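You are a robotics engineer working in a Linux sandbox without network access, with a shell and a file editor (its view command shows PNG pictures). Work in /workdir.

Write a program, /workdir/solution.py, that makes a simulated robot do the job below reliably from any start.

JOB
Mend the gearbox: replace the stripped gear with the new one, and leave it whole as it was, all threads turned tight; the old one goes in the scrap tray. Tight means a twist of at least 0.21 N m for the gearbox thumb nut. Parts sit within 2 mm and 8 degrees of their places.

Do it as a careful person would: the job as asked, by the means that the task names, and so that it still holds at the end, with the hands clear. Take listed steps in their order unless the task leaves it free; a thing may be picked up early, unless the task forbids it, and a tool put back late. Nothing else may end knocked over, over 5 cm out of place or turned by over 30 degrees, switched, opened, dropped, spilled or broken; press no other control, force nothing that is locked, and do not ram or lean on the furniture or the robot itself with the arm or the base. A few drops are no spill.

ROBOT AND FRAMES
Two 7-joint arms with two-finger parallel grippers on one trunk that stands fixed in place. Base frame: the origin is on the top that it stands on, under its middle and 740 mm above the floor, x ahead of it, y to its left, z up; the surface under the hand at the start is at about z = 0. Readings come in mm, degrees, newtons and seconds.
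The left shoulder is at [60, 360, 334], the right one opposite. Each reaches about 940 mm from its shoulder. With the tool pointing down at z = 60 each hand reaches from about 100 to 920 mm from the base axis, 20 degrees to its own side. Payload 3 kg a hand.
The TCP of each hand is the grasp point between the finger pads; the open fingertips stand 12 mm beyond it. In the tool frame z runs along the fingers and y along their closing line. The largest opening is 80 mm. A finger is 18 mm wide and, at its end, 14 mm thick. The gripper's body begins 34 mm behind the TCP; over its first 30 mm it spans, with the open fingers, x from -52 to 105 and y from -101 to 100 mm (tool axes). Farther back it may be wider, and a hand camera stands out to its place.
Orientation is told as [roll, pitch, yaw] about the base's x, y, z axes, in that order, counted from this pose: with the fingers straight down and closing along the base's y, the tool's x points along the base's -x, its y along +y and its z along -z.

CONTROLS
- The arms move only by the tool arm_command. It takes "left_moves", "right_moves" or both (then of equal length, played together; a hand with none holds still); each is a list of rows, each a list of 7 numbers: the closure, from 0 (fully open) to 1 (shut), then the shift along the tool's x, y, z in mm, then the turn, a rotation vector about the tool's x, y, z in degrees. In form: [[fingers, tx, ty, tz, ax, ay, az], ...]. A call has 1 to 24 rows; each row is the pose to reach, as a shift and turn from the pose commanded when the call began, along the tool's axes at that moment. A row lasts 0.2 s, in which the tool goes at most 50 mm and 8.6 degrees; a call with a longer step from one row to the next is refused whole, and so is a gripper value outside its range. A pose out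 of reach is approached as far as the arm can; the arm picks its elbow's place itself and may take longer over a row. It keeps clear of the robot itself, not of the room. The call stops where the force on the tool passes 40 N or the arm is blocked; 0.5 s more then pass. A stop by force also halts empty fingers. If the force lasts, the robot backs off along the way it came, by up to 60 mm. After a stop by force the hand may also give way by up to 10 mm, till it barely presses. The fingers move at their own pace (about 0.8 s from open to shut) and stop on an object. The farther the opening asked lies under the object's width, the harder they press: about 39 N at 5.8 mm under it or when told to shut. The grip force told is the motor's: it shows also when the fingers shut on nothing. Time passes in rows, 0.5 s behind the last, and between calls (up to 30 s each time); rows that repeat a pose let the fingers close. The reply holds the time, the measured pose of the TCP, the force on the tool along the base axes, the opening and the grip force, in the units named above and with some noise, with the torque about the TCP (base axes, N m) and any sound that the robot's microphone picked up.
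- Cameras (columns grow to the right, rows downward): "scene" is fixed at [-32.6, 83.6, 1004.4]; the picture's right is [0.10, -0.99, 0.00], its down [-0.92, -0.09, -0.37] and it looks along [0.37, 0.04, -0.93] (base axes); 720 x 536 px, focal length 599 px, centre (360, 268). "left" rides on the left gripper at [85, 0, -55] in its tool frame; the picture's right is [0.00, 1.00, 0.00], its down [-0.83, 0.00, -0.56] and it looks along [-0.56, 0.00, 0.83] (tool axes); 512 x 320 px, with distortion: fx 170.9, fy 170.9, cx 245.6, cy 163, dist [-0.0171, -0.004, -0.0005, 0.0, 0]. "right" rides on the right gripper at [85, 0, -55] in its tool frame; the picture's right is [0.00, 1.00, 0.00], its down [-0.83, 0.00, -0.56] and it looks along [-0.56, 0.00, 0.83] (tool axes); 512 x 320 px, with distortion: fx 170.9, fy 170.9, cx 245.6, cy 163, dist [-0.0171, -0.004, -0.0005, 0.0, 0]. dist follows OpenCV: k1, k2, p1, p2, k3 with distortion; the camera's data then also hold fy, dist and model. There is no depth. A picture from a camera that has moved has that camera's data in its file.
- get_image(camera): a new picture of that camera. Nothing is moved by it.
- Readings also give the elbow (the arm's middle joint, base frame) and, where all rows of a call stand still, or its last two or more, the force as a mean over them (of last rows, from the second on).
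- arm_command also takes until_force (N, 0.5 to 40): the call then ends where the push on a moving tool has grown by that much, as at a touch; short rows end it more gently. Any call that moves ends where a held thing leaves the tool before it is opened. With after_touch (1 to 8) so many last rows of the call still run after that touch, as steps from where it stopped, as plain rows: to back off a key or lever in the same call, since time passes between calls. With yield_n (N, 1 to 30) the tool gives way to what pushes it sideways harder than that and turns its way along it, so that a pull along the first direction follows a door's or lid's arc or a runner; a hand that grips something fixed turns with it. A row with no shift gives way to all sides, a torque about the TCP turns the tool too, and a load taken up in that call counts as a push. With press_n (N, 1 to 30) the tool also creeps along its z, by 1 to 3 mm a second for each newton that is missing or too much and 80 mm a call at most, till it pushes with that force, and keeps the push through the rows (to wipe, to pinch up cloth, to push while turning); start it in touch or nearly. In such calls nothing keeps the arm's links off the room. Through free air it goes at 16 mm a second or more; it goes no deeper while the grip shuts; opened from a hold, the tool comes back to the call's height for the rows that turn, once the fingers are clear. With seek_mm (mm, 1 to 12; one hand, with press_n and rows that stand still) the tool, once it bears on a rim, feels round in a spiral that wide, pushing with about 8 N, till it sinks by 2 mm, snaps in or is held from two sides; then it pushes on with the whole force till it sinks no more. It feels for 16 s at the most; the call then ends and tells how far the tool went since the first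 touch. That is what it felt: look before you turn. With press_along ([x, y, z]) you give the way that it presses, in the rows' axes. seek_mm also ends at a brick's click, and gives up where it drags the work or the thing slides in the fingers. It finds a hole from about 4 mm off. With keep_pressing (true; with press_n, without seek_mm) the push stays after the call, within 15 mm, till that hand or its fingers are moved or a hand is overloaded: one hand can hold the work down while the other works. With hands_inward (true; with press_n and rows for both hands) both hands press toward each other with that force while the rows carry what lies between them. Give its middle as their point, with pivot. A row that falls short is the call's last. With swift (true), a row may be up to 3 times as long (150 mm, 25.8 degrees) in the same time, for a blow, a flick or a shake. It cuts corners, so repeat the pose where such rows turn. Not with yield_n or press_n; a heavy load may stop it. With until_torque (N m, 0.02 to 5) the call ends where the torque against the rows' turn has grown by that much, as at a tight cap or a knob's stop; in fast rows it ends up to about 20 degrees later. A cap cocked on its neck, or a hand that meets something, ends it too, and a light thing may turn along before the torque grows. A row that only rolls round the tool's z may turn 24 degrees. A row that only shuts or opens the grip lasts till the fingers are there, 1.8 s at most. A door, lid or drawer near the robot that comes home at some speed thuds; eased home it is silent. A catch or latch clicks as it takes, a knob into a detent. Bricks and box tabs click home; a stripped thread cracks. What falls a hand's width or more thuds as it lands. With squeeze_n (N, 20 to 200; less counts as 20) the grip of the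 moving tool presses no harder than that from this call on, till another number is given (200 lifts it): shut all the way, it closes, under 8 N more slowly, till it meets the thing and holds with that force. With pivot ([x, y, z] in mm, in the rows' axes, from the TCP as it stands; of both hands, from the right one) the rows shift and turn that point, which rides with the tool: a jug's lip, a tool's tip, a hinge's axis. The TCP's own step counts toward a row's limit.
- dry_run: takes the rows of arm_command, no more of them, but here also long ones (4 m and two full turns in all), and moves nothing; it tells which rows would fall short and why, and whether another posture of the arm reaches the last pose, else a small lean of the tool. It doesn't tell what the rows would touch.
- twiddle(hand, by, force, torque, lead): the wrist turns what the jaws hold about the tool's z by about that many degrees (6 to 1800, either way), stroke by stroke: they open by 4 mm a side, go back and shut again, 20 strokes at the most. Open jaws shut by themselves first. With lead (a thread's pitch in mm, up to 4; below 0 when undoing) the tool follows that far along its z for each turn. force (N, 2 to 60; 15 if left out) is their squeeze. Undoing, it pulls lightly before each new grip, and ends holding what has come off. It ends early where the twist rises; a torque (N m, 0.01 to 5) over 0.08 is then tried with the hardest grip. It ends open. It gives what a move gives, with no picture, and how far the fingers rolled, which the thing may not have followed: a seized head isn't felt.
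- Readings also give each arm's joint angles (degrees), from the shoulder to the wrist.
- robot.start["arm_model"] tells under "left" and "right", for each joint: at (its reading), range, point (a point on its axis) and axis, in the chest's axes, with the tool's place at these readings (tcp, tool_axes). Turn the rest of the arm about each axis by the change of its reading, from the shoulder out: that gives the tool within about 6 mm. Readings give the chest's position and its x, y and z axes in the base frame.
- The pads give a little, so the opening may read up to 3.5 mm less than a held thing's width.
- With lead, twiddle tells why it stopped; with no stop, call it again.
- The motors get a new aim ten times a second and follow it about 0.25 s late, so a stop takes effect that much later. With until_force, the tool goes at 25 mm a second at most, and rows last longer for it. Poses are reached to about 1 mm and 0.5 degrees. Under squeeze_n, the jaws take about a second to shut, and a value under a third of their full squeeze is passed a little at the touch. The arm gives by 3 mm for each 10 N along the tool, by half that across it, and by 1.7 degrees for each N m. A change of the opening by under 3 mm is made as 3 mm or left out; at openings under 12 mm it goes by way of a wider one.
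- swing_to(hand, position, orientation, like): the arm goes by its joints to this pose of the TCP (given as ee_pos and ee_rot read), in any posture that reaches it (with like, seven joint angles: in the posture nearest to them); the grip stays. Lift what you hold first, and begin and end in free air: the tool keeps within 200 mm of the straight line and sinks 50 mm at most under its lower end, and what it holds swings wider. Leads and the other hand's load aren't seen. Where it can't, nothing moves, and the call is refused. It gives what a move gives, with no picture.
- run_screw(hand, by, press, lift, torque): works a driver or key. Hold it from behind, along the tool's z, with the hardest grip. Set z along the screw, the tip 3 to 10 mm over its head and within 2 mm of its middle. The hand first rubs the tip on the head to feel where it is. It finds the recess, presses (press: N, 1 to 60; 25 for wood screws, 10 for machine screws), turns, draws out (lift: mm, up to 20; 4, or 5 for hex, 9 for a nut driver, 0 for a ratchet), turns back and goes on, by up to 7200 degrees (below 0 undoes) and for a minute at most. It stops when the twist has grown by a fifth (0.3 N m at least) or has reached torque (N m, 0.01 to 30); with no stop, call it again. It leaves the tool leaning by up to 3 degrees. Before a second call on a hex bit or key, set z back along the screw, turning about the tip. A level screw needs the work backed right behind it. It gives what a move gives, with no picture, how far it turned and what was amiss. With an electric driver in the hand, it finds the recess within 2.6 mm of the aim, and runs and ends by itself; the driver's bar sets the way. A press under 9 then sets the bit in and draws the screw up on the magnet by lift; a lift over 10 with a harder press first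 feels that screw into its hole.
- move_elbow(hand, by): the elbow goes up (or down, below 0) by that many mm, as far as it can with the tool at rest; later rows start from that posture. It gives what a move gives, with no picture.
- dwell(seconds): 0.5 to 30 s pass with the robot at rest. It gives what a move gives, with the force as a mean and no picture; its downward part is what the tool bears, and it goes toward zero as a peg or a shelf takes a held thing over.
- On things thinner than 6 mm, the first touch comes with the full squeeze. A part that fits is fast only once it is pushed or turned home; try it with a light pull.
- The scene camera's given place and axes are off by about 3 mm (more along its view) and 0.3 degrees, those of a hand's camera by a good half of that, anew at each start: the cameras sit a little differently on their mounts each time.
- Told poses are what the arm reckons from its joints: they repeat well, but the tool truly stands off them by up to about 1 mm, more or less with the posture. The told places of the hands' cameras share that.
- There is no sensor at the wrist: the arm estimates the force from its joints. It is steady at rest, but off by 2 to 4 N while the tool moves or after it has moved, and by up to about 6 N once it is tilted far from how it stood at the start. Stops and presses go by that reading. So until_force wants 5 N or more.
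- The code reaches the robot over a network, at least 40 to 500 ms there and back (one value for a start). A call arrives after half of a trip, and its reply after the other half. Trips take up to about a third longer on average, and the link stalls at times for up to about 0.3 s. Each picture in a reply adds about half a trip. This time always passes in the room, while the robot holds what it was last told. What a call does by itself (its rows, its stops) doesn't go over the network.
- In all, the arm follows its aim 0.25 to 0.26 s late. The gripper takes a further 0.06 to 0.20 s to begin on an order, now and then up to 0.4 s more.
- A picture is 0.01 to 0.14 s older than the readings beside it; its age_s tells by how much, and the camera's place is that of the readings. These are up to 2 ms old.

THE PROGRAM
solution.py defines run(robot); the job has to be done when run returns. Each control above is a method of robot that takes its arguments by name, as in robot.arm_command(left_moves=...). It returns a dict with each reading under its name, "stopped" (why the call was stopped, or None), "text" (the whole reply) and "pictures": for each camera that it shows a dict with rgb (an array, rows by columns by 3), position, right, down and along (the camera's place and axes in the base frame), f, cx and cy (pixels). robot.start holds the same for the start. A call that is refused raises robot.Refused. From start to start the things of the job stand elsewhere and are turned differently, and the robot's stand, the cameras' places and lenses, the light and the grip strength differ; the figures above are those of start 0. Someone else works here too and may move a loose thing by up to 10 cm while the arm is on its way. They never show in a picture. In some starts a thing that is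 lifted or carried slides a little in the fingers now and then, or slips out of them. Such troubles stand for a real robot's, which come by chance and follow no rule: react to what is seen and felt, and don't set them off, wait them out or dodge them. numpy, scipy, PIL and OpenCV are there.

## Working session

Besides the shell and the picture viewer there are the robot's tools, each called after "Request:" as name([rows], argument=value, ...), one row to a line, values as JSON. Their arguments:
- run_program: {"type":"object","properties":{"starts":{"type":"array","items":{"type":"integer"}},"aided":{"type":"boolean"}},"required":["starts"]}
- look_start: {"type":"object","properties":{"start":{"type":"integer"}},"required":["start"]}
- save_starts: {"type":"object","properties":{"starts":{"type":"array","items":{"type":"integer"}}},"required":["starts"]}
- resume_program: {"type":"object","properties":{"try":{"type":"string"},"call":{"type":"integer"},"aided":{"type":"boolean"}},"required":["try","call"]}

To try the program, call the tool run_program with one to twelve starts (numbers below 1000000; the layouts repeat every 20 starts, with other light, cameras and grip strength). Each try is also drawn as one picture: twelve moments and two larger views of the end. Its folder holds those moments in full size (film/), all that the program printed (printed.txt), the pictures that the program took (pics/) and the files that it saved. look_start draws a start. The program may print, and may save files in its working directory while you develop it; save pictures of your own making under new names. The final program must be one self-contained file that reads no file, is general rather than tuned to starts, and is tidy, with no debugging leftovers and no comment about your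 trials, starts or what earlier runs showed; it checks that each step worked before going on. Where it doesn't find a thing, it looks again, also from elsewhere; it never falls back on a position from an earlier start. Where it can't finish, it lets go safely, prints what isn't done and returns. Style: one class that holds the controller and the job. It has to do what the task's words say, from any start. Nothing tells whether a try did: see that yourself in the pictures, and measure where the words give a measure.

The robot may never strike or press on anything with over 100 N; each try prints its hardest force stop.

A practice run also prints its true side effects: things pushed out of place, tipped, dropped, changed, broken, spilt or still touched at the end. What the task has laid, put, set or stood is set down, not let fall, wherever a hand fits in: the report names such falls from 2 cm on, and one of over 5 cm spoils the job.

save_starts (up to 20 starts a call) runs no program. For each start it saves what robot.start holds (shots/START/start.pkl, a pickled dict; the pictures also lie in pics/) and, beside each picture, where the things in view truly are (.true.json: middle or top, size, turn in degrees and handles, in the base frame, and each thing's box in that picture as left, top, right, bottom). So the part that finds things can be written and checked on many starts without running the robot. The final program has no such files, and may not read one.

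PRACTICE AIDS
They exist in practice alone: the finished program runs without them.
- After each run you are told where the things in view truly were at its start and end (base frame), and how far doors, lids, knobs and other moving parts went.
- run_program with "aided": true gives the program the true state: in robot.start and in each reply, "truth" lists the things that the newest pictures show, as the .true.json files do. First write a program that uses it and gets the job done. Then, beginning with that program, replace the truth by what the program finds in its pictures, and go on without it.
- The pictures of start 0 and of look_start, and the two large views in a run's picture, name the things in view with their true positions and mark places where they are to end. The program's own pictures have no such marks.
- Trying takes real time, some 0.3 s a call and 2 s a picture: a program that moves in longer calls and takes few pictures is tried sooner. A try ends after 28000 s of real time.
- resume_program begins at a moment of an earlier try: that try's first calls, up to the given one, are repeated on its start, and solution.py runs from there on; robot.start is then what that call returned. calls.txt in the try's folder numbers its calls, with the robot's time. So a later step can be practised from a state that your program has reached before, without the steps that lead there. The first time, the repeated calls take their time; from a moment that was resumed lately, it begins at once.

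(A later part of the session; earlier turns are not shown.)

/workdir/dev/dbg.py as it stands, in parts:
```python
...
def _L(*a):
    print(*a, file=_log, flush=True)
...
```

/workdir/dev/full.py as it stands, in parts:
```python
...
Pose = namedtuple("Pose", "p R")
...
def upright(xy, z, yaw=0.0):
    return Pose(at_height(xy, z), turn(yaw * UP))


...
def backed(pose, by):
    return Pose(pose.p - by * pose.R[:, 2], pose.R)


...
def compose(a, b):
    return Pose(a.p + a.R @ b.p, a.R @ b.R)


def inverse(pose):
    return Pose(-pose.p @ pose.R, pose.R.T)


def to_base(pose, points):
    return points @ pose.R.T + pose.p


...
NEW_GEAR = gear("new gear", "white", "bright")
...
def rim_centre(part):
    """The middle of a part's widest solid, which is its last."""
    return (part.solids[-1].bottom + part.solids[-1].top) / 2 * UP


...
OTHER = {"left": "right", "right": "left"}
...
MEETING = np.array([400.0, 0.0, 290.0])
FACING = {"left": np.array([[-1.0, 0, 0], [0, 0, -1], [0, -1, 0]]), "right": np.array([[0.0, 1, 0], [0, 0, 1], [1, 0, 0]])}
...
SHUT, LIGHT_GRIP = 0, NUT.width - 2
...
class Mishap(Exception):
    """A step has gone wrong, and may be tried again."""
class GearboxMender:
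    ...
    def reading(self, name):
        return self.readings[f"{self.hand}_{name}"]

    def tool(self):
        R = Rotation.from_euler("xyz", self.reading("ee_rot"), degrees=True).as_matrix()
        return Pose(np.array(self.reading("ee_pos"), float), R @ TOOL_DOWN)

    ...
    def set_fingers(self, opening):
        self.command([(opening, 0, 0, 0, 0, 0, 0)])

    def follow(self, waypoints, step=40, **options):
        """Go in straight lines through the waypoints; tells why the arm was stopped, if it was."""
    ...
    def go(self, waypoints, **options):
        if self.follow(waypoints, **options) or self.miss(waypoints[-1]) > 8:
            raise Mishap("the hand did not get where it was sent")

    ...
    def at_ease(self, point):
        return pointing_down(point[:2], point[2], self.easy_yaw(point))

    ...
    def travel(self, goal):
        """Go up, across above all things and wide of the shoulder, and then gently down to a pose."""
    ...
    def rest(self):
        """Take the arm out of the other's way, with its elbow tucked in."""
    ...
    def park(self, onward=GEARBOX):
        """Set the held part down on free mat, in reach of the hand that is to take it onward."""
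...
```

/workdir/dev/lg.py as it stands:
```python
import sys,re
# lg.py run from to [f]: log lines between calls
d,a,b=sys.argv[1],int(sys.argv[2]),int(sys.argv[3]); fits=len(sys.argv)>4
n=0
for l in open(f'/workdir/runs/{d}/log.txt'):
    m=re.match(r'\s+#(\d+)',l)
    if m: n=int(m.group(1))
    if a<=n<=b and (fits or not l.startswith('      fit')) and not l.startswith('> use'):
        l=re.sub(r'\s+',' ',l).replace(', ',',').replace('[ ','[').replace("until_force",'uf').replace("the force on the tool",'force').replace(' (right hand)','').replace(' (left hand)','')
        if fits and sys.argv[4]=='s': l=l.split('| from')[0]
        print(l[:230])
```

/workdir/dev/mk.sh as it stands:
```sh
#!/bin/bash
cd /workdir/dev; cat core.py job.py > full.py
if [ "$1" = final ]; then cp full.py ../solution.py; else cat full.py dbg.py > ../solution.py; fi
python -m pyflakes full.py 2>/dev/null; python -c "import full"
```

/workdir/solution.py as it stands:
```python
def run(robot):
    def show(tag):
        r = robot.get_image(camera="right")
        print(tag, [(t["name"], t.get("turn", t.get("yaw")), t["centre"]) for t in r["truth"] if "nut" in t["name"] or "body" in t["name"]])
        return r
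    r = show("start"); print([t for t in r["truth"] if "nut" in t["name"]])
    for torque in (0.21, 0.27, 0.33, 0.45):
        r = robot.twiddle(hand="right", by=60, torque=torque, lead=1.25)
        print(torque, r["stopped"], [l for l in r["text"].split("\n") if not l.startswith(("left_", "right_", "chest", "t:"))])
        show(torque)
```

Request:
resume_program(try="026_start75", call=250, aided=true)

```text
start 75: the program ran to its end; ended at 506 s after 9 calls; force stops 0; side effects: none; picture: runs/027_start75/film.png
truly, at the start (base frame, mm): gearbox body middle [309.0, 1.0, 42.0], turned -89.0 degrees; camera platform middle [310.0, -39.0, 57.0], turned -89.0 degrees; new gear middle [307.0, -214.0, 15.0], turned -89.0 degrees; bridge bar middle [309.0, 13.0, 66.0], turned -89.0 degrees; gearbox thumb nut middle [309.0, 13.0, 77.0], turned -89.0 degrees; stripped gear middle [311.0, 13.0, 51.0], turned -89.0 degrees; pan scrap top [414.0, 235.0, 4.0], turned -56.0 degrees; spares tray middle [342.0, -238.0, 6.0], turned -89.0 degrees; gearbox leaflet middle [620.0, 3.0, 133.0], turned -91.0 degrees; scrap tray middle [414.0, 235.0, 15.0], turned -56.0 degrees
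truly, at the end (base frame, mm): gearbox body middle [308.0, 1.0, 42.0], turned -89.0 degrees; camera platform middle [309.0, -39.0, 57.0], turned -90.0 degrees; new gear middle [308.0, 13.0, 51.0], turned -74.0 degrees; bridge bar middle [309.0, 13.0, 66.0], turned -89.0 degrees; gearbox thumb nut middle [308.0, 13.0, 77.0], turned 176.0 degrees; stripped gear middle [412.0, 234.0, 15.0], turned -150.0 degrees; pan scrap top [414.0, 235.0, 4.0], turned -56.0 degrees; scrap tray middle [414.0, 235.0, 15.0], turned -56.0 degrees; spares tray middle [342.0, -238.0, 6.0], turned -89.0 degrees; gearbox leaflet middle [620.0, 3.0, 133.0], turned -91.0 degrees
start [('gearbox body', -89.0, [308.0, 1.0, 42.0]), ('gearbox thumb nut', 177.0, [308.0, 13.0, 77.0])]
[{'name': 'gearbox thumb nut', 'centre': [308.0, 13.0, 77.0], 'size': [28.0, 28.0, 14.0], 'yaw': 177.0, 'tilt': 0, 'foot_top_z': [70.0, 84.0]}]
0.21 the twist at the wrist rose to the torque asked for ['fingers rolled: 17.0', 'strokes: 2', 'stopped: the twist at the wrist rose to the torque asked for']
0.21 [('gearbox body', -89.0, [308.0, 1.0, 42.0]), ('gearbox thumb nut', 177.0, [308.0, 13.0, 77.0])]
0.27 the twist at the wrist rose to the torque asked for ['fingers rolled: 57.0', 'strokes: 4', 'stopped: the twist at the wrist rose to the torque asked for']
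0.27 [('gearbox body', -89.0, [308.0, 1.0, 42.0]), ('gearbox thumb nut', 177.0, [308.0, 13.0, 77.0])]
0.33 None ['fingers rolled: 60.0', 'strokes: 2']
0.33 [('gearbox body', -89.0, [308.0, 1.0, 42.0]), ('gearbox thumb nut', 176.0, [308.0, 13.0, 77.0])]
0.45 None ['fingers rolled: 60.0', 'strokes: 1']
0.45 [('gearbox body', -89.0, [308.0, 1.0, 42.0]), ('gearbox thumb nut', 176.0, [308.0, 13.0, 77.0])]
```

Request:
resume_program(try="026_start62", call=277, aided=true)

```text
start 62: the program ran to its end; ended at 697 s after 9 calls; force stops 0; side effects: none; picture: runs/028_start62/film.png
truly, at the start (base frame, mm): gearbox body middle [305.0, -100.0, 42.0], turned -90.0 degrees; camera platform middle [305.0, -140.0, 57.0], turned -90.0 degrees; new gear middle [300.0, -315.0, 15.0], turned -90.0 degrees; bridge bar middle [305.0, -88.0, 66.0], turned -90.0 degrees; gearbox thumb nut middle [305.0, -88.0, 77.0], turned -90.0 degrees; stripped gear middle [307.0, -88.0, 51.0], turned -90.0 degrees; pan scrap top [333.0, 135.0, 4.0], turned -91.0 degrees; gearbox leaflet middle [552.0, 20.0, 133.0], turned -81.0 degrees; spares tray middle [335.0, -340.0, 6.0], turned -90.0 degrees; scrap tray middle [333.0, 135.0, 15.0], turned -91.0 degrees
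truly, at the end (base frame, mm): gearbox body middle [305.0, -100.0, 42.0], turned -90.0 degrees; camera platform middle [305.0, -140.0, 57.0], turned -89.0 degrees; new gear middle [304.0, -88.0, 51.0], turned 15.0 degrees; bridge bar middle [305.0, -88.0, 66.0], turned -90.0 degrees; gearbox thumb nut middle [305.0, -88.0, 77.0], turned 9.0 degrees; stripped gear middle [332.0, 129.0, 15.0], turned 158.0 degrees; pan scrap top [333.0, 135.0, 4.0], turned -91.0 degrees; scrap tray middle [333.0, 135.0, 15.0], turned -91.0 degrees; gearbox leaflet middle [552.0, 20.0, 133.0], turned -81.0 degrees; spares tray middle [335.0, -340.0, 6.0], turned -90.0 degrees
start [('gearbox body', -90.0, [305.0, -100.0, 42.0]), ('gearbox thumb nut', 10.0, [305.0, -88.0, 77.0])]
[{'name': 'gearbox thumb nut', 'centre': [305.0, -88.0, 77.0], 'size': [28.0, 28.0, 14.0], 'yaw': 10.0, 'tilt': 0, 'foot_top_z': [70.0, 84.0]}]
0.21 the twist at the wrist rose to the torque asked for ['fingers rolled: 0.0', 'strokes: 2', 'stopped: the twist at the wrist rose to the torque asked for']
0.21 [('gearbox body', -90.0, [305.0, -100.0, 42.0]), ('gearbox thumb nut', 10.0, [305.0, -88.0, 77.0])]
0.27 None ['fingers rolled: 60.0', 'strokes: 1']
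0.27 [('gearbox body', -90.0, [305.0, -100.0, 42.0]), ('gearbox thumb nut', 9.0, [305.0, -88.0, 77.0])]
0.33 None ['fingers rolled: 60.0', 'strokes: 1']
0.33 [('gearbox body', -90.0, [305.0, -100.0, 42.0]), ('gearbox thumb nut', 9.0, [305.0, -88.0, 77.0])]
0.45 None ['fingers rolled: 60.0', 'strokes: 2']
0.45 [('gearbox body', -90.0, [305.0, -100.0, 42.0]), ('gearbox thumb nut', 9.0, [305.0, -88.0, 77.0])]
```

```bash
cd /workdir; cat > dev/tw.py <<'EOF'
import re,sys,glob,numpy as np
for f in sorted(sum([glob.glob(f'/workdir/runs/{a}*/log.txt') for a in sys.argv[1:]],[])):
    L=open(f).read().split('\n')
    i=max(k for k,l in enumerate(L) if l.startswith('> reach_for thumb nut'))
    rows=[(m.group(1),float(m.group(2)),float(m.group(3))) for l in L[i:] if (m:=re.match(r'\s+#\d+ t\d+ [lr] (n\d+) .*Tz (\S+) w (\S+)',l))]
    out=[];k=0
    while k<len(rows):
        if rows[k][2]<30:
            idle=np.mean([r[1] for r in rows[k-6:k]]); j=k+1
            while j<len(rows) and rows[j][2]<30: j+=1
            out.append('[i%d] '%round(100*idle)+' '.join('%d%s'%(round(100*(r[1]-idle)),'*' if abs(r[2]-rows[k][2])>0.15 else '') for r in rows[k+1:j])); k=j
        else: k+=1
    print(f.split('/')[-2][4:],' || '.join(out))
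EOF
python dev/tw.py 025 026
```

```text
start41 [i-7] 4 10 3 3 4 4 6 9 5 -1 5 -5 1 0 5 12 18 || [i-1] 26 34 36 48
start42 [i3] -3 -3 -6 -6 4 -2 -6 -8 -6 -6 -1 -4 -2 4 12 14 0* || [i-7] 45 46 42 33*
start43 [i5] -1 -11 -5 -13 -7 -8 10 5 2 -14 -1 5 9 2 -9 -4 -15 || [i3] 16 16 22 26 36 37 57
start46 
start47 [i3] 4 2 2 -19 7 18 -7 -11 7 18 -13 -2 -1 11 -4 -2 12* || [i10] 33 34 37* 29* 34* 21* 21* 1* -4* 21 31* 30* 11* 23* 17* 19* 3 26* 21* 18* 16* -22 32* 19* 9* 13* 44 40 47*
start49 [i3] -6 -2 12 11* 23* 33* 33* 56*
start51 [i1] 13 12 10 37* 43* 27* 17* 29* 39* 34 35 24 8 24 9 -8* 20* 21 26 30 11 -8 16* 29 31 32 -8 9 24* 48* 38 30 26 9 23 34
start53 [i-10] 7 4 -6 13 11* 16* 56* 51* 42*
start56 [i-16] -12 -2 3 -1 -1 4 13 -2 2 -2 -1 7 8 8 -3 -2 0 || [i-11] 14 21 46 51 52*
start57 [i-5] 38* 62* 61
start64 [i2] 5 19 3 4 -7 7 2 5 -7 15 10 -3 -4 15 0 18 2* || [i-5] 61 50 43*
start68 [i10] -1 -23 9 6 11 -8 6 -17 -22 -4 -9 -10 -4 4 1 -14 -7 || [i3] -3 5 -1* 2* 11* 0* 24* 12* 13* 50 29 29 42*
start60 [i3] -6 -6 -12 -8 4 1 -6 11 -1 -2 -6 0 9 3 -10 -3 9 || [i3] 9 20 23 29 44 59
start62 [i-12] 10 12 8 1 14 0 0 4 -1 7 2 3 5 2 1 3 4 || [i-10] 26 35 28 47 44
start63 [i22] 19 0* 28* 25* 38* 42* 43*
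start65 [i10] -8 6 -3 1 -2 2 -7 -15 5 -15 -3 -23 -1 -19 12 1 20 || [i14] 33 46 52 38
start66 [i8] -3 -14 -3 -3 -10 -2 7 -7 -8 8 -1 -2 1 -10 -10 -10 4 || [i8] 20 32 29 40 44
start70 [i6] -8 -10 3 1 -5 -10 -15 -6 11 4 -5 -20 4 -4 -7 5 -2 || [i5] 15 31 25 38 21 44 37* 42* 29*
start72 [i11] -4 -6 3 -6 -2 -1 -4 1 -4 -1* 2* 0* 0* -9* -1* 2* -6* || [i5] 16 12 6 14 38 44 44 49*
start74 [i3] 13 -6 15 3 -7* 4* 12 -2 16* 12* -1* 3* 6* -4* 6* 9* 34* || [i8] 25 40 32 49
start75 [i-11] 6 5 -2 14 -4 -2 -4 1 2 -1 8 -3 2 -7 3 21 19 || [i-12] 39 24* 37* 19* 18* -10 51 43 44* 39*
start77 [i-2] -6 -6 8 14* 32* 42* 44* 52*
start78 [i7] -4 -1 -3 0 -1 -5 1 -4 -4 -6 -6 1 5 -7 2 7 5 || [i4] -8 -4 0 0 -10 8 17 4 21* 39* 35* 25* 28* 24* 28 24 19 -2 18* 39 28 16 22 11 7* 49* 46* || [i5] 51* 65* 46
start79 [i3] -8 -8 6 -3 -17 -6 2 -18 -4 3 1 -13 -8 -4 4 -1 -13 || [i-3] 26 26* 36 32 37 44
```

```bash
cd /workdir; cat dev/inj.py; for s in 68; do python dev/lg.py 025_start$s 78 100 | cut -c1-140; done; grep -h "^   = .*mid" runs/025_start53/log.txt runs/026_start62/log.txt runs/026_start72/log.txt | cut -c1-90
```

```text
# ---- deliberate drops, to practise recovery
MAXM = 18
ATTEMPTS = 18
class Inj(Dev):
    def __init__(self, robot):
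        super().__init__(robot)
        self.rng = np.random.default_rng(int(robot.start['pictures']['scene']['rgb'].sum()) + SEED)
        self.budget = dict(BUDGET)
    def lift(self):
        super().lift()
        part, g = self.held, self.rng
        if self.budget.get(part, 0) and self.holds_square():
            self.budget[part] -= 1
            stud = self.places[GEARBOX].p[:2]
            xy = stud + g.normal(0, 25, 2)
            if g.random() > OVER:
                while True:
                    xy = stud + direction(g.uniform(0, 360)) * g.uniform(70, 220)
                    if self.on_map(self.room, xy[None])[0] > 100 and self.reach_margin(xy) > 0: break
            pitch = g.choice(LEANS)
            _L('** DROP', part.name, xy - stud, pitch)
            self.travel(pointing_down(xy, 120, self.easy_yaw(xy) + g.uniform(-40, 40), (0, pitch)))
            w = self.width + 6; d = g.normal(0, 6, 2)
            self.held = None
            self.command([(w, *(d * k), 0, 0, 0, 0) for k in range(1, 5)])
            self.held = part
            self.set_fingers(SHUT)
    def tighten(self):
        return self.bring(NUT, GEARBOX, self.is_seated, self.fit_on)
DEV = Inj
 #78 t152 r n1 [262.1 119. 120.5] [-0.3,-0.2,78.2] F [0.8,1.1,1.5] Tz 0.13 w 30.8 Ey -219 lat -28 
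 #79 t153 r n4 [256.8 93.9 119.8] [0.2,-0.1,103.4] F [1.2,0.7,0.9] Tz 0.23 w 30.8 Ey -235 lat -31 
 #80 t155 r n6 {'uf': 14} [257. 94.1 89.8] [0.2,-0.1,103.2] F [0.4,0.1,1.3] Tz 0.21 w 30.8 Ey -218 lat -38 
 #81 look right w 30.8 tcp [257.0,94.1,89.8] 
 #82 t156 r n1 [256.5 94.3 90.8] [-0.1,0.3,103.2] F [0.3,-1.8,0.6] Tz 0.14 w 30.8 Ey -218 lat -37 
 #83 t158 r n11 {'uf': 8} [256.7 94.6 66.3] [-0.1,0.3,103.2] F [0.6,1.3,0.7] Tz 0.09 w 30.8 Ey -201 lat -37 
 #84 t160 r n1 [256.4 94.7 66.2] [-0.1,0.3,103.2] F [1.6,0.4,1.4] Tz 0.02 w 23.0 Ey -201 lat -37 
> lift 
 #85 t162 r n16 {'uf': 12} [256.5 94.3 95.9] [-0.1,0.3,103.2] F [0.9,-0.9,0.7] Tz 0.18 w 0.0 Ey -219 lat -33 stopped in row 11: the held thi
!! MISHAP the stripped gear has slipped out of the fingers 
 #86 t164 r n1 [256.5 94.3 95.8] [-0.1,0.3,103.2] F [1.0,-0.6,0.8] Tz 0.16 w 36.1 Ey -219 lat -33 
 #87 t165 r n4 [256.4 94.1 107.4] [-0.1,0.3,103.2] F [0.9,2.0,-0.3] Tz 0.09 w 36.1 Ey -226 lat -30 
> bring stripped gear scrap tray 
> locate stripped gear 
 #88 t167 r n6 [261.6 118.2 120. ] [-0.3,-0.1,78.7] F [0.4,0.3,-1.3] Tz 0.1 w 36.1 Ey -218 lat -26 
 #89 look right w 36.1 tcp [261.6,118.2,120.0] 
 = [256.9 94. 40.7] yaw -167.1 tilt 0.0 mid [256.9 94. 51.7] TRUE [] 
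> pick stripped gear 
> reach_for stripped gear 
 = [256.9 94. 64.7] turn 24 lean [-0. -0.] play 7 w 24 bonus 0 strain 1 of 24 
 #90 t168 r n1 [261.7 118.6 120.2] [-0.3,-0.1,78.8] F [0.2,1.3,-0.2] Tz 0.07 w 31.1 Ey -218 lat -26 
 #91 t170 r n4 [256.6 94.1 120.1] [0.2,-0.1,102.9] F [1.8,1.3,0.3] Tz 0.02 w 31.1 Ey -234 lat -29 
 #92 t172 r n7 {'uf': 14} [257.5 93.9 89.8] [0.3,0.0,102.7] F [-0.6,-1.9,2.3] Tz 0.14 w 31.1 Ey -217 lat -36 
 #93 look right w 31.1 tcp [257.5,93.9,89.8] 
 #94 t173 r n1 [256.2 94.4 90. ] [-0.5,0.0,102.8] F [0.0,0.0,2.2] Tz 0.12 w 31.1 Ey -216 lat -35 
 #95 t175 r n11 {'uf': 8} [256.1 94.1 65.1] [-0.4,0.0,102.7] F [0.8,-0.9,3.6] Tz 0.32 w 31.1 Ey -202 lat -39 
 #96 t176 r n1 [256.2 94.2 65.2] [-0.4,0.0,102.7] F [0.5,0.1,2.1] Tz 0.31 w 23.0 Ey -202 lat -39 
> lift 
 #97 t180 r n17 {'uf': 12} [255.9 94.3 113.4] [-0.3,0.0,102.8] F [0.2,0.1,-0.6] Tz -0.05 w 23.0 Ey -230 lat -30 
 grasp [-0.2 0. 24.5] [0. 0. 0.] 
> scrap 
 #98 t183 r n8 [380.8 292.3 119.3] [0.1,0.1,75.5] F [-0.9,-1.3,-0.7] Tz 0.07 w 23.0 Ey -118 lat -31 
 #99 look right w 23.0 tcp [380.8,292.3,119.3] 
> set_down 
 = [377.5 277.5 28.5] turn -1 lean [0. 0.] play 7 w 23 bonus 0 strain 0 of 24 
 #100 t184 r n1 [378.1 277.2 120.6] [0.1,0.0,75.0] F [-0.6,0.0,0.9] Tz 0.09 w 23.0 Ey -127 lat -31 
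   = [292.4 -60.8  69.7] yaw 43.3 tilt 0.0 mid [292.4 -60.8  76.7] TRUE []
   = [270.  119.7   0.8] yaw 165.0 tilt 0.9 mid [270.  119.9   7.8] TRUE []
   = [293.3 -61.2  61.8] yaw 43.3 tilt 0.0 mid [293.3 -61.2  65.8] TRUE []
   = [ 390.3 -200.4   -0.1] yaw 45.0 tilt 0.6 mid [ 390.4 -200.4    3.9] TRUE []
   = [292.8 -60.5  39.5] yaw 43.4 tilt 0.0 mid [292.8 -60.5  50.5] TRUE []
   = [390.6 139.4   2.5] yaw 132.8 tilt 1.0 mid [390.5 139.3  13.5] TRUE []
   = [ 343.2 -334.     3.1] yaw 5.4 tilt 0.2 mid [ 343.1 -334.    14.1] TRUE []
   = [292.5 -59.4  39.2] yaw -18.3 tilt 0.0 mid [292.5 -59.4  50.2] TRUE []
   = [ 390.3 -198.8    0.6] yaw 44.2 tilt 1.7 mid [ 390.4 -198.9    4.6] TRUE []
   = [292.7 -60.5  61.6] yaw 43.1 tilt 0.0 mid [292.7 -60.5  65.6] TRUE []
   = [269.9 119.5   0.6] yaw 165.0 tilt 0.6 mid [269.9 119.6   7.6] TRUE []
   = [269.1 120.7  -1.7] yaw 171.8 tilt 0.9 mid [269.2 120.6   5.3] TRUE []
   = [293.1 -61.3  70.2] yaw 42.9 tilt 0.0 mid [293.1 -61.3  77.2] TRUE []
   = [293.  -60.8  69.8] yaw 42.9 tilt 0.1 mid [293.  -60.8  76.8] TRUE []
   = [304.5 -87.9  70.8] yaw 90.0 tilt 0.0 mid [304.5 -87.9  77.8] TRUE []
   = [209.1  79.4   1. ] yaw -180.0 tilt 0.5 mid [209.1  79.4   8. ] TRUE []
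   = [304.4 -88.5  62.9] yaw 90.3 tilt 0.0 mid [304.4 -88.5  66.9] TRUE []
   = [330.7 300.1   1. ] yaw 90.5 tilt 0.8 mid [330.7 300.1   5. ] TRUE []
   = [304.8 -87.9  40.8] yaw 90.5 tilt 0.0 mid [304.8 -87.9  51.8] TRUE []
   = [333.1 130.6   3.4] yaw 98.2 tilt 0.9 mid [333.1 130.5  14.4] TRUE []
   = [ 300.2 -315.     2.6] yaw 0.4 tilt 0.9 mid [ 300.  -315.    13.6] TRUE []
   = [ 271.1 -362.8    4. ] yaw -1.0 tilt 0.9 mid [ 271.2 -362.6   15. ] TRUE []
   = [305.  -87.7  40. ] yaw 29.6 tilt 0.0 mid [305.  -87.7  51. ] TRUE []
   = [330.5 300.2   0.9] yaw 90.4 tilt 0.5 mid [330.5 300.2   4.9] TRUE []
   = [330.2 301.5  -0.2] yaw 89.6 tilt 2.7 mid [330.2 301.3   3.8] TRUE []
   = [304.3 -87.9  63.1] yaw 90.4 tilt 0.0 mid [304.3 -87.9  67.1] TRUE []
   = [208.7  79.7   1.3] yaw -180.0 tilt 0.3 mid [208.7  79.8   8.3] TRUE []
   = [304.  -88.2  71.1] yaw 90.3 tilt 0.0 mid [304.  -88.2  78.1] TRUE []
   = [304.1 -87.9  70.9] yaw 90.3 tilt 0.0 mid [304.1 -87.9  77.9] TRUE []
   = [305.1 -38.3  70.7] yaw 90.1 tilt 0.0 mid [305.1 -38.3  77.7] TRUE []
   = [230.8 141.1   1.4] yaw -180.0 tilt 0.5 mid [230.8 141.2   8.4] TRUE []
   = [305.2 -38.3  63. ] yaw 90.0 tilt 0.0 mid [305.2 -38.3  67. ] TRUE []
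   = [410.6 101.7   1.3] yaw 135.4 tilt 1.0 mid [410.6 101.8   5.3] TRUE []
   = [305.3 -38.3  40.7] yaw 90.1 tilt 0.0 mid [305.3 -38.3  51.7] TRUE []
   = [337.9 212.2   2.4] yaw 170.4 tilt 0.8 mid [337.8 212.1  13.4] TRUE []
   = [ 299.9 -266.     2. ] yaw 1.3 tilt 0.9 mid [ 299.7 -266.    13. ] TRUE []
   = [304.4 -38.3  40.9] yaw 29.1 tilt 0.0 mid [304.4 -38.3  51.9] TRUE []
   = [409.3 101.7   0.6] yaw 134.9 tilt 0.6 mid [409.4 101.7   4.6] TRUE []
   = [446.1  24.3  -0.1] yaw 145.8 tilt 3.0 mid [446.3  24.3   3.9] TRUE []
   = [446.2 100.1   1.3] yaw 89.7 tilt 1.3 mid [446.3 100.1   5.3] TRUE []
   = [304.4 -38.3  62.6] yaw 90.1 tilt 0.0 mid [304.4 -38.3  66.6] TRUE []
   = [230.5 141.4   1.2] yaw -180.0 tilt 0.3 mid [230.5 141.5   8.2] TRUE []
   = [189.3 163.2  13.7] yaw 27.6 tilt 179.0 mid [189.2 163.3   6.7] TRUE []
   = [448.8 319.2  -0.8] yaw 71.9 tilt 1.6 mid [449.  319.3   6.2] TRUE []
   = [304.2 -38.3  70.8] yaw 90.1 tilt 0.0 mid [304.2 -38.3  77.8] TRUE []
   = [303.9 -37.6  70.6] yaw 89.9 tilt 0.0 mid [303.9 -37.6  77.6] TRUE []
```

```bash
cd /workdir/dev; cat > inj2.py <<'EOF'


# ---- the new gear is put down the wrong way up, to practise the handover
MAXM = 8
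class Inj(Dev):
    flipped = False
    def lift(self):
        super().lift()
        part = self.held
        if part is NEW_GEAR and not self.flipped:
            self.flipped = True
            _L('** FLIP')
            giver, taker = self.hand, OTHER[self.hand]
            self.travel(self.at_ease(MEETING)); self.go([Pose(MEETING, FACING[giver])])
            place = self.places[part]
            goal = backed(Pose(to_base(place, rim_centre(part)), FACING[taker]), 6)
            self.hand, self.held = taker, None
            self.set_fingers(70); self.go([backed(goal, 160), backed(goal, 40)]); self.follow([goal], 3, until_force=10); self.set_fingers(SHUT)
            self.grasp, self.width = compose(inverse(self.tool()), place), self.reading("gripper_width")
            self.hand = giver; self.set_fingers(80); self.follow([backed(self.tool(), 120)], 15); self.rest()
            self.hand, self.held = taker, part
            self.go([self.at_ease(MEETING)]); self.park()
            self.places[part] = upright(self.places[part].p[:2] + 8, 0); self.dropped = part
            raise Mishap("flipped")
    def tighten(self):
        return True
DEV = Inj
EOF
./mk.sh; cat full.py dbg.py inj2.py > ../solution.py
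```

```text
(no output)
```

Request:
run_program(starts=[1,4,11,3], aided=true)

```text
start 1: the program ran to its end; ended at 436 s after 204 calls; force stops 0; side effects: none; picture: runs/029_start1/film.png
truly, at the start (base frame, mm): gearbox body middle [312.0, 3.0, 42.0], turned -88.0 degrees; camera platform middle [314.0, -37.0, 57.0], turned -88.0 degrees; new gear middle [314.0, -212.0, 15.0], turned -88.0 degrees; bridge bar middle [312.0, 15.0, 66.0], turned -88.0 degrees; gearbox thumb nut middle [312.0, 15.0, 77.0], turned -88.0 degrees; stripped gear middle [313.0, 15.0, 51.0], turned -88.0 degrees; pan scrap top [386.0, 247.0, 4.0], turned -91.0 degrees; gearbox leaflet middle [580.0, 55.0, 133.0], turned -91.0 degrees; scrap tray middle [386.0, 247.0, 15.0], turned -91.0 degrees
truly, at the end (base frame, mm): gearbox body middle [312.0, 3.0, 42.0], turned -88.0 degrees; camera platform middle [313.0, -37.0, 57.0], turned -89.0 degrees; new gear middle [312.0, 15.0, 51.0], turned -73.0 degrees; bridge bar middle [312.0, 15.0, 66.0], turned -88.0 degrees; gearbox thumb nut middle [231.0, 181.0, 7.0], turned 135.0 degrees; stripped gear middle [385.0, 241.0, 15.0], turned 165.0 degrees; pan scrap top [386.0, 247.0, 4.0], turned -91.0 degrees
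Trying again: flipped.
The gearbox is mended.
t 435.6 calls 204 emax 359.0 twists []

start 4: the program ran to its end; ended at 536 s after 243 calls; force stops 0; side effects: none; picture: runs/029_start4/film.png
truly, at the start (base frame, mm): gearbox body middle [310.0, -142.0, 42.0], turned -81.0 degrees; camera platform middle [316.0, -182.0, 57.0], turned -81.0 degrees; new gear middle [339.0, -355.0, 15.0], turned -81.0 degrees; bridge bar middle [308.0, -131.0, 66.0], turned -81.0 degrees; gearbox thumb nut middle [308.0, -131.0, 77.0], turned -81.0 degrees; stripped gear middle [310.0, -130.0, 51.0], turned -81.0 degrees; pan scrap top [344.0, 127.0, 4.0], turned -108.0 degrees; gearbox leaflet middle [545.0, -18.0, 133.0], turned -91.0 degrees; spares tray middle [377.0, -375.0, 6.0], turned -81.0 degrees; scrap tray middle [344.0, 127.0, 15.0], turned -108.0 degrees
truly, at the end (base frame, mm): gearbox body middle [309.0, -142.0, 42.0], turned -80.0 degrees; camera platform middle [316.0, -182.0, 57.0], turned -79.0 degrees; new gear middle [307.0, -130.0, 51.0], turned -66.0 degrees; bridge bar middle [307.0, -130.0, 66.0], turned -80.0 degrees; gearbox thumb nut middle [230.0, 40.0, 7.0], turned 136.0 degrees; stripped gear middle [344.0, 124.0, 15.0], turned -135.0 degrees; pan scrap top [344.0, 127.0, 4.0], turned -108.0 degrees
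Trying again: the bridge bar has slipped out of the fingers.
Trying again: flipped.
Trying again: the new gear has slipped out of the fingers.
Trying again: the fingers met something beside the new gear.
Trying again: the fingers met something beside the new gear.
The gearbox is mended.
t 535.8 calls 243 emax 381.0 twists []

start 11: the program ran to its end; ended at 430 s after 199 calls; force stops 0; side effects: none; picture: runs/029_start11/film.png
truly, at the start (base frame, mm): gearbox body middle [231.0, 140.0, 42.0], turned -105.0 degrees; camera platform middle [221.0, 101.0, 57.0], turned -105.0 degrees; new gear middle [300.0, -115.0, 15.0], turned -90.0 degrees; bridge bar middle [234.0, 151.0, 66.0], turned -105.0 degrees; gearbox thumb nut middle [234.0, 151.0, 77.0], turned -105.0 degrees; stripped gear middle [236.0, 151.0, 51.0], turned -105.0 degrees; pan scrap top [367.0, 333.0, 4.0], turned -96.0 degrees; gearbox leaflet middle [589.0, 71.0, 133.0], turned -100.0 degrees; scrap tray middle [367.0, 333.0, 15.0], turned -96.0 degrees; spares tray middle [335.0, -140.0, 6.0], turned -90.0 degrees
truly, at the end (base frame, mm): gearbox body middle [231.0, 140.0, 42.0], turned -105.0 degrees; camera platform middle [221.0, 101.0, 57.0], turned -104.0 degrees; new gear middle [234.0, 152.0, 51.0], turned -47.0 degrees; bridge bar middle [235.0, 152.0, 66.0], turned -105.0 degrees; gearbox thumb nut middle [350.0, 0.0, 7.0], turned 135.0 degrees; stripped gear middle [366.0, 332.0, 15.0], turned -74.0 degrees; pan scrap top [367.0, 333.0, 4.0], turned -96.0 degrees
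Trying again: flipped.
The gearbox is mended.
t 429.7 calls 199 emax 359.9 twists []

start 3: the program ran to its end; ended at 431 s after 195 calls; force stops 0; side effects: none; picture: runs/029_start3/film.png
truly, at the start (base frame, mm): gearbox body middle [200.0, 1.0, 42.0], turned -105.0 degrees; camera platform middle [189.0, -37.0, 57.0], turned -105.0 degrees; new gear middle [250.0, -265.0, 15.0], turned -90.0 degrees; bridge bar middle [203.0, 13.0, 66.0], turned -105.0 degrees; gearbox thumb nut middle [203.0, 13.0, 77.0], turned -105.0 degrees; stripped gear middle [204.0, 12.0, 51.0], turned -105.0 degrees; pan scrap top [286.0, 199.0, 4.0], turned -96.0 degrees; gearbox leaflet middle [538.0, 5.0, 133.0], turned -95.0 degrees; scrap tray middle [286.0, 199.0, 15.0], turned -96.0 degrees
truly, at the end (base frame, mm): gearbox body middle [200.0, 1.0, 42.0], turned -105.0 degrees; camera platform middle [189.0, -38.0, 57.0], turned -105.0 degrees; new gear middle [203.0, 13.0, 51.0], turned -75.0 degrees; bridge bar middle [203.0, 13.0, 66.0], turned -105.0 degrees; gearbox thumb nut middle [351.0, 341.0, 7.0], turned 61.0 degrees; stripped gear middle [286.0, 195.0, 15.0], turned -136.0 degrees; pan scrap top [286.0, 199.0, 4.0], turned -96.0 degrees
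Trying again: flipped.
The gearbox is mended.
t 430.5 calls 195 emax 376.0 twists []
```

```bash
cd /workdir; python dev/lg.py 029_start4 140 222 | cut -c1-170 | grep -v "^> \(bring\|pick\|lift\|set_down\|locate\)"
```

```text
 #140 look right w 58.1 tcp [200.0,173.6,120.4] 
 #141 t283 r n9 [175.8 158.8 119.9] [-0.4,-0.2,157.0] F [0.5,-0.9,0.5] Tz 0.05 w 58.1 Ey -213 lat -88 
 #142 look right w 58.1 tcp [175.8,158.8,119.9] 
 #143 t288 r n18 [222.8 155.6 119.7] [-0.2,0.2,16.3] F [0.1,-0.8,-0.6] Tz 0.03 w 58.1 Ey -200 lat -32 
 #144 look right w 58.1 tcp [222.8,155.6,119.7] 
> search_askew new gear 
 = [191. 140.9 22.1] yaw -3.6 tilt 179.7 mid [191. 141. 11.1] TRUE [] 
> reach_for new gear 
 = [191. 140.9 21.1] turn 3 lean [0. 0.] play 14 w 52 bonus -201 strain 0 of 2256 
 #145 t303 r n1 [222.7 155.5 119.6] [-0.2,0.2,16.5] F [0.0,-0.9,-0.7] Tz 0.02 w 66.0 Ey -200 lat -32 
 #146 t305 r n10 [190.8 141.2 120.1] [-0.2,-0.3,90.1] F [-0.4,-0.7,0.9] Tz -0.07 w 66.0 Ey -216 lat -54 
 #147 t309 r n15 {'uf': 14} [190.7 141. 45.9] [0.1,0.2,90.0] F [0.5,0.0,1.0] Tz 0.13 w 66.0 Ey -173 lat -69 
 #148 t310 r n1 [191.1 140.8 46. ] [-0.1,-0.2,89.9] F [0.6,-0.1,0.7] Tz 0.1 w 66.0 Ey -173 lat -68 
 #149 t312 r n11 {'uf': 8} [191.9 141.1 21.2] [-0.1,-0.2,89.9] F [-0.5,-0.1,0.7] Tz 0.07 w 66.0 Ey -159 lat -70 
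 #150 t314 r n1 [191.6 140.7 21. ] [-0.1,-0.2,89.9] F [-2.0,0.1,0.8] Tz -0.04 w 50.3 Ey -159 lat -70 
 #151 t316 r n6 {'uf': 12} [191.2 140.4 36.7] [-0.1,-0.2,89.9] F [-0.3,0.8,0.0] Tz -0.13 w 50.3 Ey -168 lat -69 
 grasp [-0.2 -0. -1.1] [68.9 -166.3 0.4] 
> pass_over 
 #152 t319 r n14 [400.4 0.7 289.9] [-0.1,0.0,58.6] F [-1.4,-1.5,-0.5] Tz -0.03 w 50.0 Ey -315 lat 13 
 #153 t320 r n20 [400.8 0.5 289.6] [4.0,1.6,54.5] F [-2.4,-2.7,-0.6] Tz 0.01 w 19.0 Ey -313 lat 10 stopped in row 1: the held thing left the tool heard: thud 
!! MISHAP the new gear has slipped out of the fingers 
 #154 t321 r n1 [400.7 0.9 289.9] [4.0,1.5,54.6] F [-2.3,-2.4,-0.4] Tz 0.02 w 36.0 Ey -313 lat 10 
 #155 t323 r n6 [343.9 24.6 119.9] [0.0,0.1,83.7] F [-1.6,0.1,-0.2] Tz 0.07 w 36.0 Ey -266 lat -30 
 #156 look right w 36.0 tcp [343.9,24.6,119.9] 
 #157 t325 r n6 [310.9 19.4 119.8] [-0.2,0.2,128.4] F [-1.0,-0.1,-0.1] Tz -0.03 w 36.0 Ey -274 lat -32 
 #158 look right w 36.0 tcp [310.9,19.4,119.8] 
 #159 t329 r n18 [379.3 -5.1 119.8] [0.0,0.2,-11.4] F [-1.1,-1.5,0.3] Tz 0.01 w 36.0 Ey -266 lat -14 
 #160 look right w 36.0 tcp [379.3,-5.1,119.8] 
> search_askew new gear 
 #161 t346 r n13 [355.2 35.7 119.7] [0.1,-0.1,89.5] F [-1.2,-1.5,-1.5] Tz 0.07 w 36.0 Ey -264 lat -40 
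 #162 look right w 36.0 tcp [355.2,35.7,119.7] 
 #163 t349 r n9 [319.7 -8.3 120.1] [-0.1,0.0,159.1] F [-0.9,-1.4,0.3] Tz -0.04 w 36.0 Ey -288 lat -30 
 #164 look right w 36.0 tcp [319.7,-8.3,120.1] 
 #165 t354 r n22 [383.6 21.7 119.7] [-0.4,0.1,-6.2] F [-0.6,-1.9,0.6] Tz 0.08 w 36.0 Ey -256 lat -21 
 #166 look right w 36.0 tcp [383.6,21.7,119.7] 
> search_askew new gear 
 = [359. 24.6 -0. ] yaw 152.7 tilt 0.4 mid [359. 24.6 11. ] TRUE [([359.0,25.0,11.0],0)] 
> reach_for new gear 
 = [358.9 24.5 24. ] turn -76 lean [-0.2 0.3] play 6 w 24 bonus -25 strain 14 of 2160 
 #167 t375 r n1 [383.7 21.6 119.8] [-0.4,0.1,-5.9] F [-0.5,-1.8,0.6] Tz 0.07 w 29.9 Ey -256 lat -20 
 #168 t376 r n1 [359.2 24.5 120. ] [0.5,-0.3,-12.4] F [0.9,-1.8,1.5] Tz -0.01 w 29.9 Ey -257 lat -18 
 #169 t380 r n15 {'uf': 14} [358.6 25.3 49.2] [0.4,-0.2,-12.3] F [0.1,0.1,1.0] Tz 0.01 w 29.9 Ey -221 lat -28 
 #170 look right w 29.9 tcp [358.6,25.3,49.2] 
 #171 t381 r n1 [359.6 24.3 49.4] [0.0,0.0,-12.3] F [-0.4,0.1,0.7] Tz 0.08 w 29.9 Ey -222 lat -29 
 #172 t381 r n1 [359.6 24.4 49.4] [0.0,-0.1,-12.3] F [-0.3,0.1,0.7] Tz 0.08 w 29.9 Ey -221 lat -28 
 #173 t382 r n1 [358.6 24.8 48.5] [0.0,-0.1,-12.3] F [-0.1,0.4,1.0] Tz 0.07 w 29.9 Ey -221 lat -29 
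 #174 t384 r n11 {'uf': 8} [359.1 25. 42.2] [0.1,-0.1,-12.3] F [0.6,-0.4,2.4] Tz 0.0 w 29.9 Ey -217 lat -28 stopped in row 6: force changed by as much as was asked 
!! MISHAP the fingers met something beside the new gear 
 #175 t385 r n4 [358.7 24.7 54.4] [0.0,-0.1,-12.3] F [0.9,-0.7,1.1] Tz -0.05 w 29.9 Ey -224 lat -28 
 #176 t389 r n16 [354.5 35.5 119. ] [-0.1,0.0,89.2] F [-0.5,-1.1,-0.1] Tz 0.03 w 29.9 Ey -266 lat -43 
 #177 look right w 29.9 tcp [354.5,35.5,119.0] 
 #178 t392 r n9 [320.2 -8.7 121.2] [-0.1,0.1,158.9] F [-1.3,-0.8,-1.2] Tz -0.02 w 29.9 Ey -290 lat -33 
 #179 look right w 29.9 tcp [320.2,-8.7,121.2] 
 #180 t397 r n22 [383.7 22.8 118.7] [-0.1,0.6,-6.2] F [-1.7,-1.9,0.0] Tz 0.0 w 29.9 Ey -257 lat -24 
 #181 look right w 29.9 tcp [383.7,22.8,118.7] 
> search_askew new gear 
 = [359.1 24.7 -0.3] yaw 152.6 tilt 0.4 mid [359. 24.7 10.7] TRUE [([359.0,25.0,11.0],0)] 
> reach_for new gear 
 = [359. 24.6 23.7] turn -76 lean [-0.2 0.3] play 6 w 24 bonus -25 strain 14 of 2160 
 #182 t418 r n1 [383.7 22.7 118.8] [0.0,0.5,-5.9] F [-1.9,-1.8,0.0] Tz 0.0 w 29.9 Ey -257 lat -24 
 #183 t418 r n1 [359.1 24.3 120. ] [0.2,-0.4,-12.4] F [0.4,0.3,-0.9] Tz -0.03 w 29.9 Ey -258 lat -20 
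 #184 t422 r n15 {'uf': 14} [358.9 24.9 48.2] [0.1,-0.3,-12.3] F [-1.1,-0.7,1.5] Tz 0.05 w 29.9 Ey -222 lat -31 
 #185 look right w 29.9 tcp [358.9,24.9,48.2] 
 #186 t423 r n1 [358.9 25.1 49.5] [0.3,0.1,-12.3] F [-1.4,-1.1,0.4] Tz 0.12 w 29.9 Ey -224 lat -33 
 #187 t425 r n11 {'uf': 8} [359.4 24.6 42. ] [0.6,0.1,-12.3] F [-0.9,-0.9,1.9] Tz 0.06 w 29.9 Ey -220 lat -32 stopped in row 6: force changed by as much as was asked 
!! MISHAP the fingers met something beside the new gear 
 #188 t426 r n4 [358.8 24.7 54.1] [0.5,0.1,-12.3] F [0.0,0.0,-0.8] Tz -0.09 w 29.9 Ey -226 lat -32 
 #189 t430 r n16 [354.2 35.4 119.7] [0.1,0.2,89.5] F [-1.4,-0.4,-1.0] Tz -0.1 w 29.9 Ey -268 lat -45 
 #190 look right w 29.9 tcp [354.2,35.4,119.7] 
 #191 t432 r n9 [320.9 -8.7 119.4] [0.0,-0.1,159.0] F [-0.7,0.1,-0.5] Tz 0.0 w 29.9 Ey -292 lat -38 
 #192 look right w 29.9 tcp [320.9,-8.7,119.4] 
 #193 t438 r n22 [383.7 22.7 120.2] [-0.3,0.0,-6.1] F [-0.2,-3.8,1.2] Tz -0.01 w 29.9 Ey -259 lat -26 
 #194 look right w 29.9 tcp [383.7,22.7,120.2] 
> search_askew new gear 
 = [359. 24.9 -0.5] yaw 152.5 tilt 0.6 mid [359. 24.8 10.5] TRUE [([359.0,25.0,11.0],0)] 
> reach_for new gear 
 = [358.9 24.7 23.5] turn 28 lean [-0.6 -0.3] play 14 w 24 bonus 0 strain 2 of 2160 
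 #195 t459 r n1 [383.7 22.6 120.3] [-0.3,-0.1,-5.9] F [0.0,-3.8,1.3] Tz -0.02 w 38.1 Ey -259 lat -26 
 #196 t462 r n13 [358.8 24.3 120.3] [-0.1,-0.8,92.7] F [0.0,-0.6,-1.0] Tz 0.05 w 38.1 Ey -275 lat -46 
 #197 t466 r n15 {'uf': 14} [359.1 24.7 48. ] [-0.3,-0.6,92.0] F [-0.4,-0.3,0.2] Tz 0.12 w 38.1 Ey -246 lat -67 
 #198 look right w 38.1 tcp [359.1,24.7,48.0] 
 #199 t467 r n1 [359.2 24.8 49.3] [-0.1,-0.2,92.5] F [0.0,-0.1,-0.4] Tz 0.16 w 38.1 Ey -246 lat -66 
 #200 t470 r n11 {'uf': 8} [359. 24.4 24.1] [-0.1,-0.2,92.5] F [-0.8,0.9,1.6] Tz 0.16 w 38.1 Ey -234 lat -69 
 #201 t471 r n1 [359. 24.4 24.1] [0.0,-0.2,92.5] F [-0.9,0.7,1.8] Tz 0.13 w 22.4 Ey -234 lat -69 
 #202 t472 r n6 {'uf': 12} [359.1 25. 39.3] [-0.1,-0.1,92.5] F [-0.8,-0.7,-0.8] Tz -0.05 w 22.4 Ey -241 lat -67 
 grasp [-0.4 0. 24.1] [0. 0. 0.] 
> fit_on 
 = [306.6 -130.9 64.1] turn 15 lean [0. 0.] play 7 w 24 bonus 0 strain 1 of 24 
 #203 t475 r n10 [305.5 -131.3 120.2] [0.0,-0.2,69.6] F [-0.5,0.0,-0.8] Tz 0.02 w 22.1 Ey -312 lat 32 
 #204 look right w 22.1 tcp [305.5,-131.3,120.2] 
> measure_grasp 
 grasp [-0.4 0. 30.2] [0. 0. 0.] 
> meshing_turn 
 = -3.89683665911628 
 #205 t476 r n1 [306.6 -130.4 118.7] [0.0,0.2,66.0] F [-0.6,-0.3,-1.1] Tz -0.11 w 22.1 Ey -311 lat 30 
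 #206 t477 r n1 [307.4 -131. 118.3] [0.0,0.2,66.1] F [-1.0,-0.4,-1.5] Tz -0.07 w 22.1 Ey -311 lat 30 
 #207 t478 r n1 [306.6 -130.2 118.3] [0.0,0.2,65.6] F [-0.9,-0.9,-1.2] Tz 0.05 w 22.1 Ey -311 lat 30 
 #208 t478 r n1 [306.6 -130.2 118.3] [0.0,0.2,65.6] F [-0.9,-0.8,-1.2] Tz 0.07 w 22.1 Ey -311 lat 30 
 #209 t483 r n22 {'uf': 7} [306.8 -130.9 85.6] [-0.1,-0.3,65.6] F [0.5,-1.7,1.0] Tz 0.09 w 22.1 Ey -304 lat -2 
 #210 t485 r n13 {'uf': 7} [306.8 -131.2 79.8] [-0.1,-0.3,65.7] F [0.9,-0.4,1.1] Tz 0.16 w 22.1 Ey -304 lat -9 stopped in row 6: force changed by as much as was asked 
 #211 t487 r n8 {'press_n': 5} [306.9 -130.8 77.4] [-0.1,-0.1,66.5] F [-0.8,-1.2,1.7] Tz 0.31 w 22.1 Ey -304 lat -13 
 #212 t488 r n8 {'uf': 7} [306.9 -130.8 77. ] [-0.1,-0.1,66.4] F [0.0,0.1,-2.1] Tz 0.31 w 22.1 Ey -304 lat -13 stopped in row 2: force changed by as much as was asked 
 #213 t490 r n8 {'press_n': 5} [306.9 -130.1 74.9] [0.1,0.1,66.3] F [-0.2,1.8,3.1] Tz 0.35 w 22.1 Ey -304 lat -16 
 #214 t492 r n6 {'uf': 7} [307.1 -130.1 74.2] [0.2,0.3,66.4] F [1.5,1.5,-2.3] Tz 0.25 w 22.1 Ey -304 lat -17 stopped in row 2: force changed by as much as was asked 
 #215 t494 r n8 {'press_n': 5} [306.8 -130.3 72.1] [0.0,0.0,66.4] F [1.4,-0.1,0.0] Tz 0.43 w 22.1 Ey -304 lat -20 
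 #216 t495 r n4 {'uf': 7} [306.9 -130.3 71.5] [0.0,-0.1,66.4] F [1.4,0.5,-3.5] Tz 0.2 w 22.1 Ey -304 lat -20 stopped in row 3: force changed by as much as was asked 
 #217 t496 r n1 [306.7 -131.2 71.9] [0.0,-0.1,65.9] F [-0.1,0.4,0.5] Tz 0.05 w 30.3 Ey -304 lat -19 
 #218 t497 r n5 [321.2 -108.8 120.4] [-0.3,0.2,55.0] F [-0.6,-1.1,0.2] Tz -0.09 w 30.3 Ey -304 lat 22 
 #219 look right w 30.3 tcp [321.2,-108.8,120.4] 
 = [306.6 -130.8 40.6] yaw 158.3 tilt 0.0 mid [306.6 -130.8 51.6] TRUE [([307.0,-130.0,51.0],0)] 
 #220 t500 r n12 [357. 323. 121.2] [0.2,0.0,78.0] F [-1.4,-1.2,0.4] Tz -0.02 w 30.3 Ey -120 lat -71 
 #221 look right w 30.3 tcp [357.0,323.0,121.2] 
 = [350.3 299.3 0.4] yaw 105.5 tilt 0.6 mid [350.3 299.3 4.4] TRUE [([350.0,300.0,4.0],0)] 
> reach_for bridge bar 
 = [350.3 299.4 12.4] turn -63 lean [0.5 -0.3] play 14 w 26 bonus 150 strain 4 of 844 
 #222 t502 r n1 [356.7 323. 121.2] [0.2,-0.3,78.0] F [-1.4,-1.1,0.3] Tz -0.02 w 40.1 Ey -120 lat -71 
```

```bash
cd /workdir/dev; cat > lint.py <<'EOF'
import ast,re,collections
src=open('full.py').read(); tree=ast.parse(src)
for i,l in enumerate(src.split('\n'),1):
    if len(l)>120: print('long',i,len(l),l.strip()[:70])
names=collections.Counter(re.findall(r'[A-Za-z_]\w*',src))
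for n in ast.walk(tree):
    if isinstance(n,(ast.FunctionDef,ast.ClassDef)) and names[n.name]<2: print('unused def',n.name)
    if isinstance(n,ast.Name) and isinstance(n.ctx,ast.Store) and names[n.id]<2 and n.id!='_': print('unused name',n.id,n.lineno)
    if isinstance(n,(ast.Import,ast.ImportFrom)):
        for a in n.names:
            if names[a.asname or a.name.split('.')[-1]]<2: print('unused import',a.name)
    if isinstance(n,ast.FunctionDef):
        loads={m.id for m in ast.walk(n) if isinstance(m,ast.Name) and isinstance(m.ctx,ast.Load)}
        for m in ast.walk(n):
            if isinstance(m,ast.Name) and isinstance(m.ctx,ast.Store) and m.id not in loads and m.id!='_': print('unused local',n.name,m.id)
        for a in n.args.args:
            if a.arg not in loads and a.arg!='self': print('unused arg',n.name,a.arg)
print(len(src.split('\n')),'lines')
EOF
python lint.py
```

```text
long 165 123 disc(0, 0, 4, 36, STUD_TOP)] + [disc(0, y, radius, 36, top) for y in (
long 166 123 [Mark("warm", 0.35, ring(14, -52), 67), Mark("warm", 0.2, ring(9, 38),
long 174 122 [Mark("brass", 1, ring(9), 14), Mark("brass", -0.8, ring(21), 14)], 15
long 176 134 [disc(0, y, r, 0, 8, "hole") for y, r in ((-38, 3.1), (0, 4.2), (38, 3
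long 177 129 [Mark("blue", 1, frame(9, 43), 8), Mark("blue", -0.7, frame(19, 53), 8
long 193 121 points = [(solid.corner - drop) * direction(angles) + aside * directio
long 241 124 return replace(part, solids=[solid._replace(bottom=solid.top, top=soli
long 265 122 least = np.minimum(least, np.maximum(outside(solid, local[..., :2]), l
long 393 123 pixels = project(view, to_base(gearbox, np.concatenate([at_height(rim,
long 544 123 FACING = {"left": np.array([[-1.0, 0, 0], [0, 0, -1], [0, -1, 0]]), "r
long 567 125 return np.array([[x, side * (opening / 2 + y), z] for side in (1, -1) 
long 568 123 for y in np.linspace(np.interp(z, (-26, -7), (12, 0)), np.interp(z, (-
long 843 128 shown = ndimage.gaussian_filter(shown, part.solids[-1].half_x / 4 / CE
long 1007 122 return [Grip(compose(spun(place, yaw), inverse(grasp)), grasp, part.wi
long 1022 130 for axes, centre, backs, bonus in ((diameters, rim_centre(part), (4, 9
long 1130 123 margins = [self.on_map(self.free_mat, grid) - (60 if self.held is BAR 
unused local likely_places score
unused local likely_places score
unused def __init__
1352 lines
```

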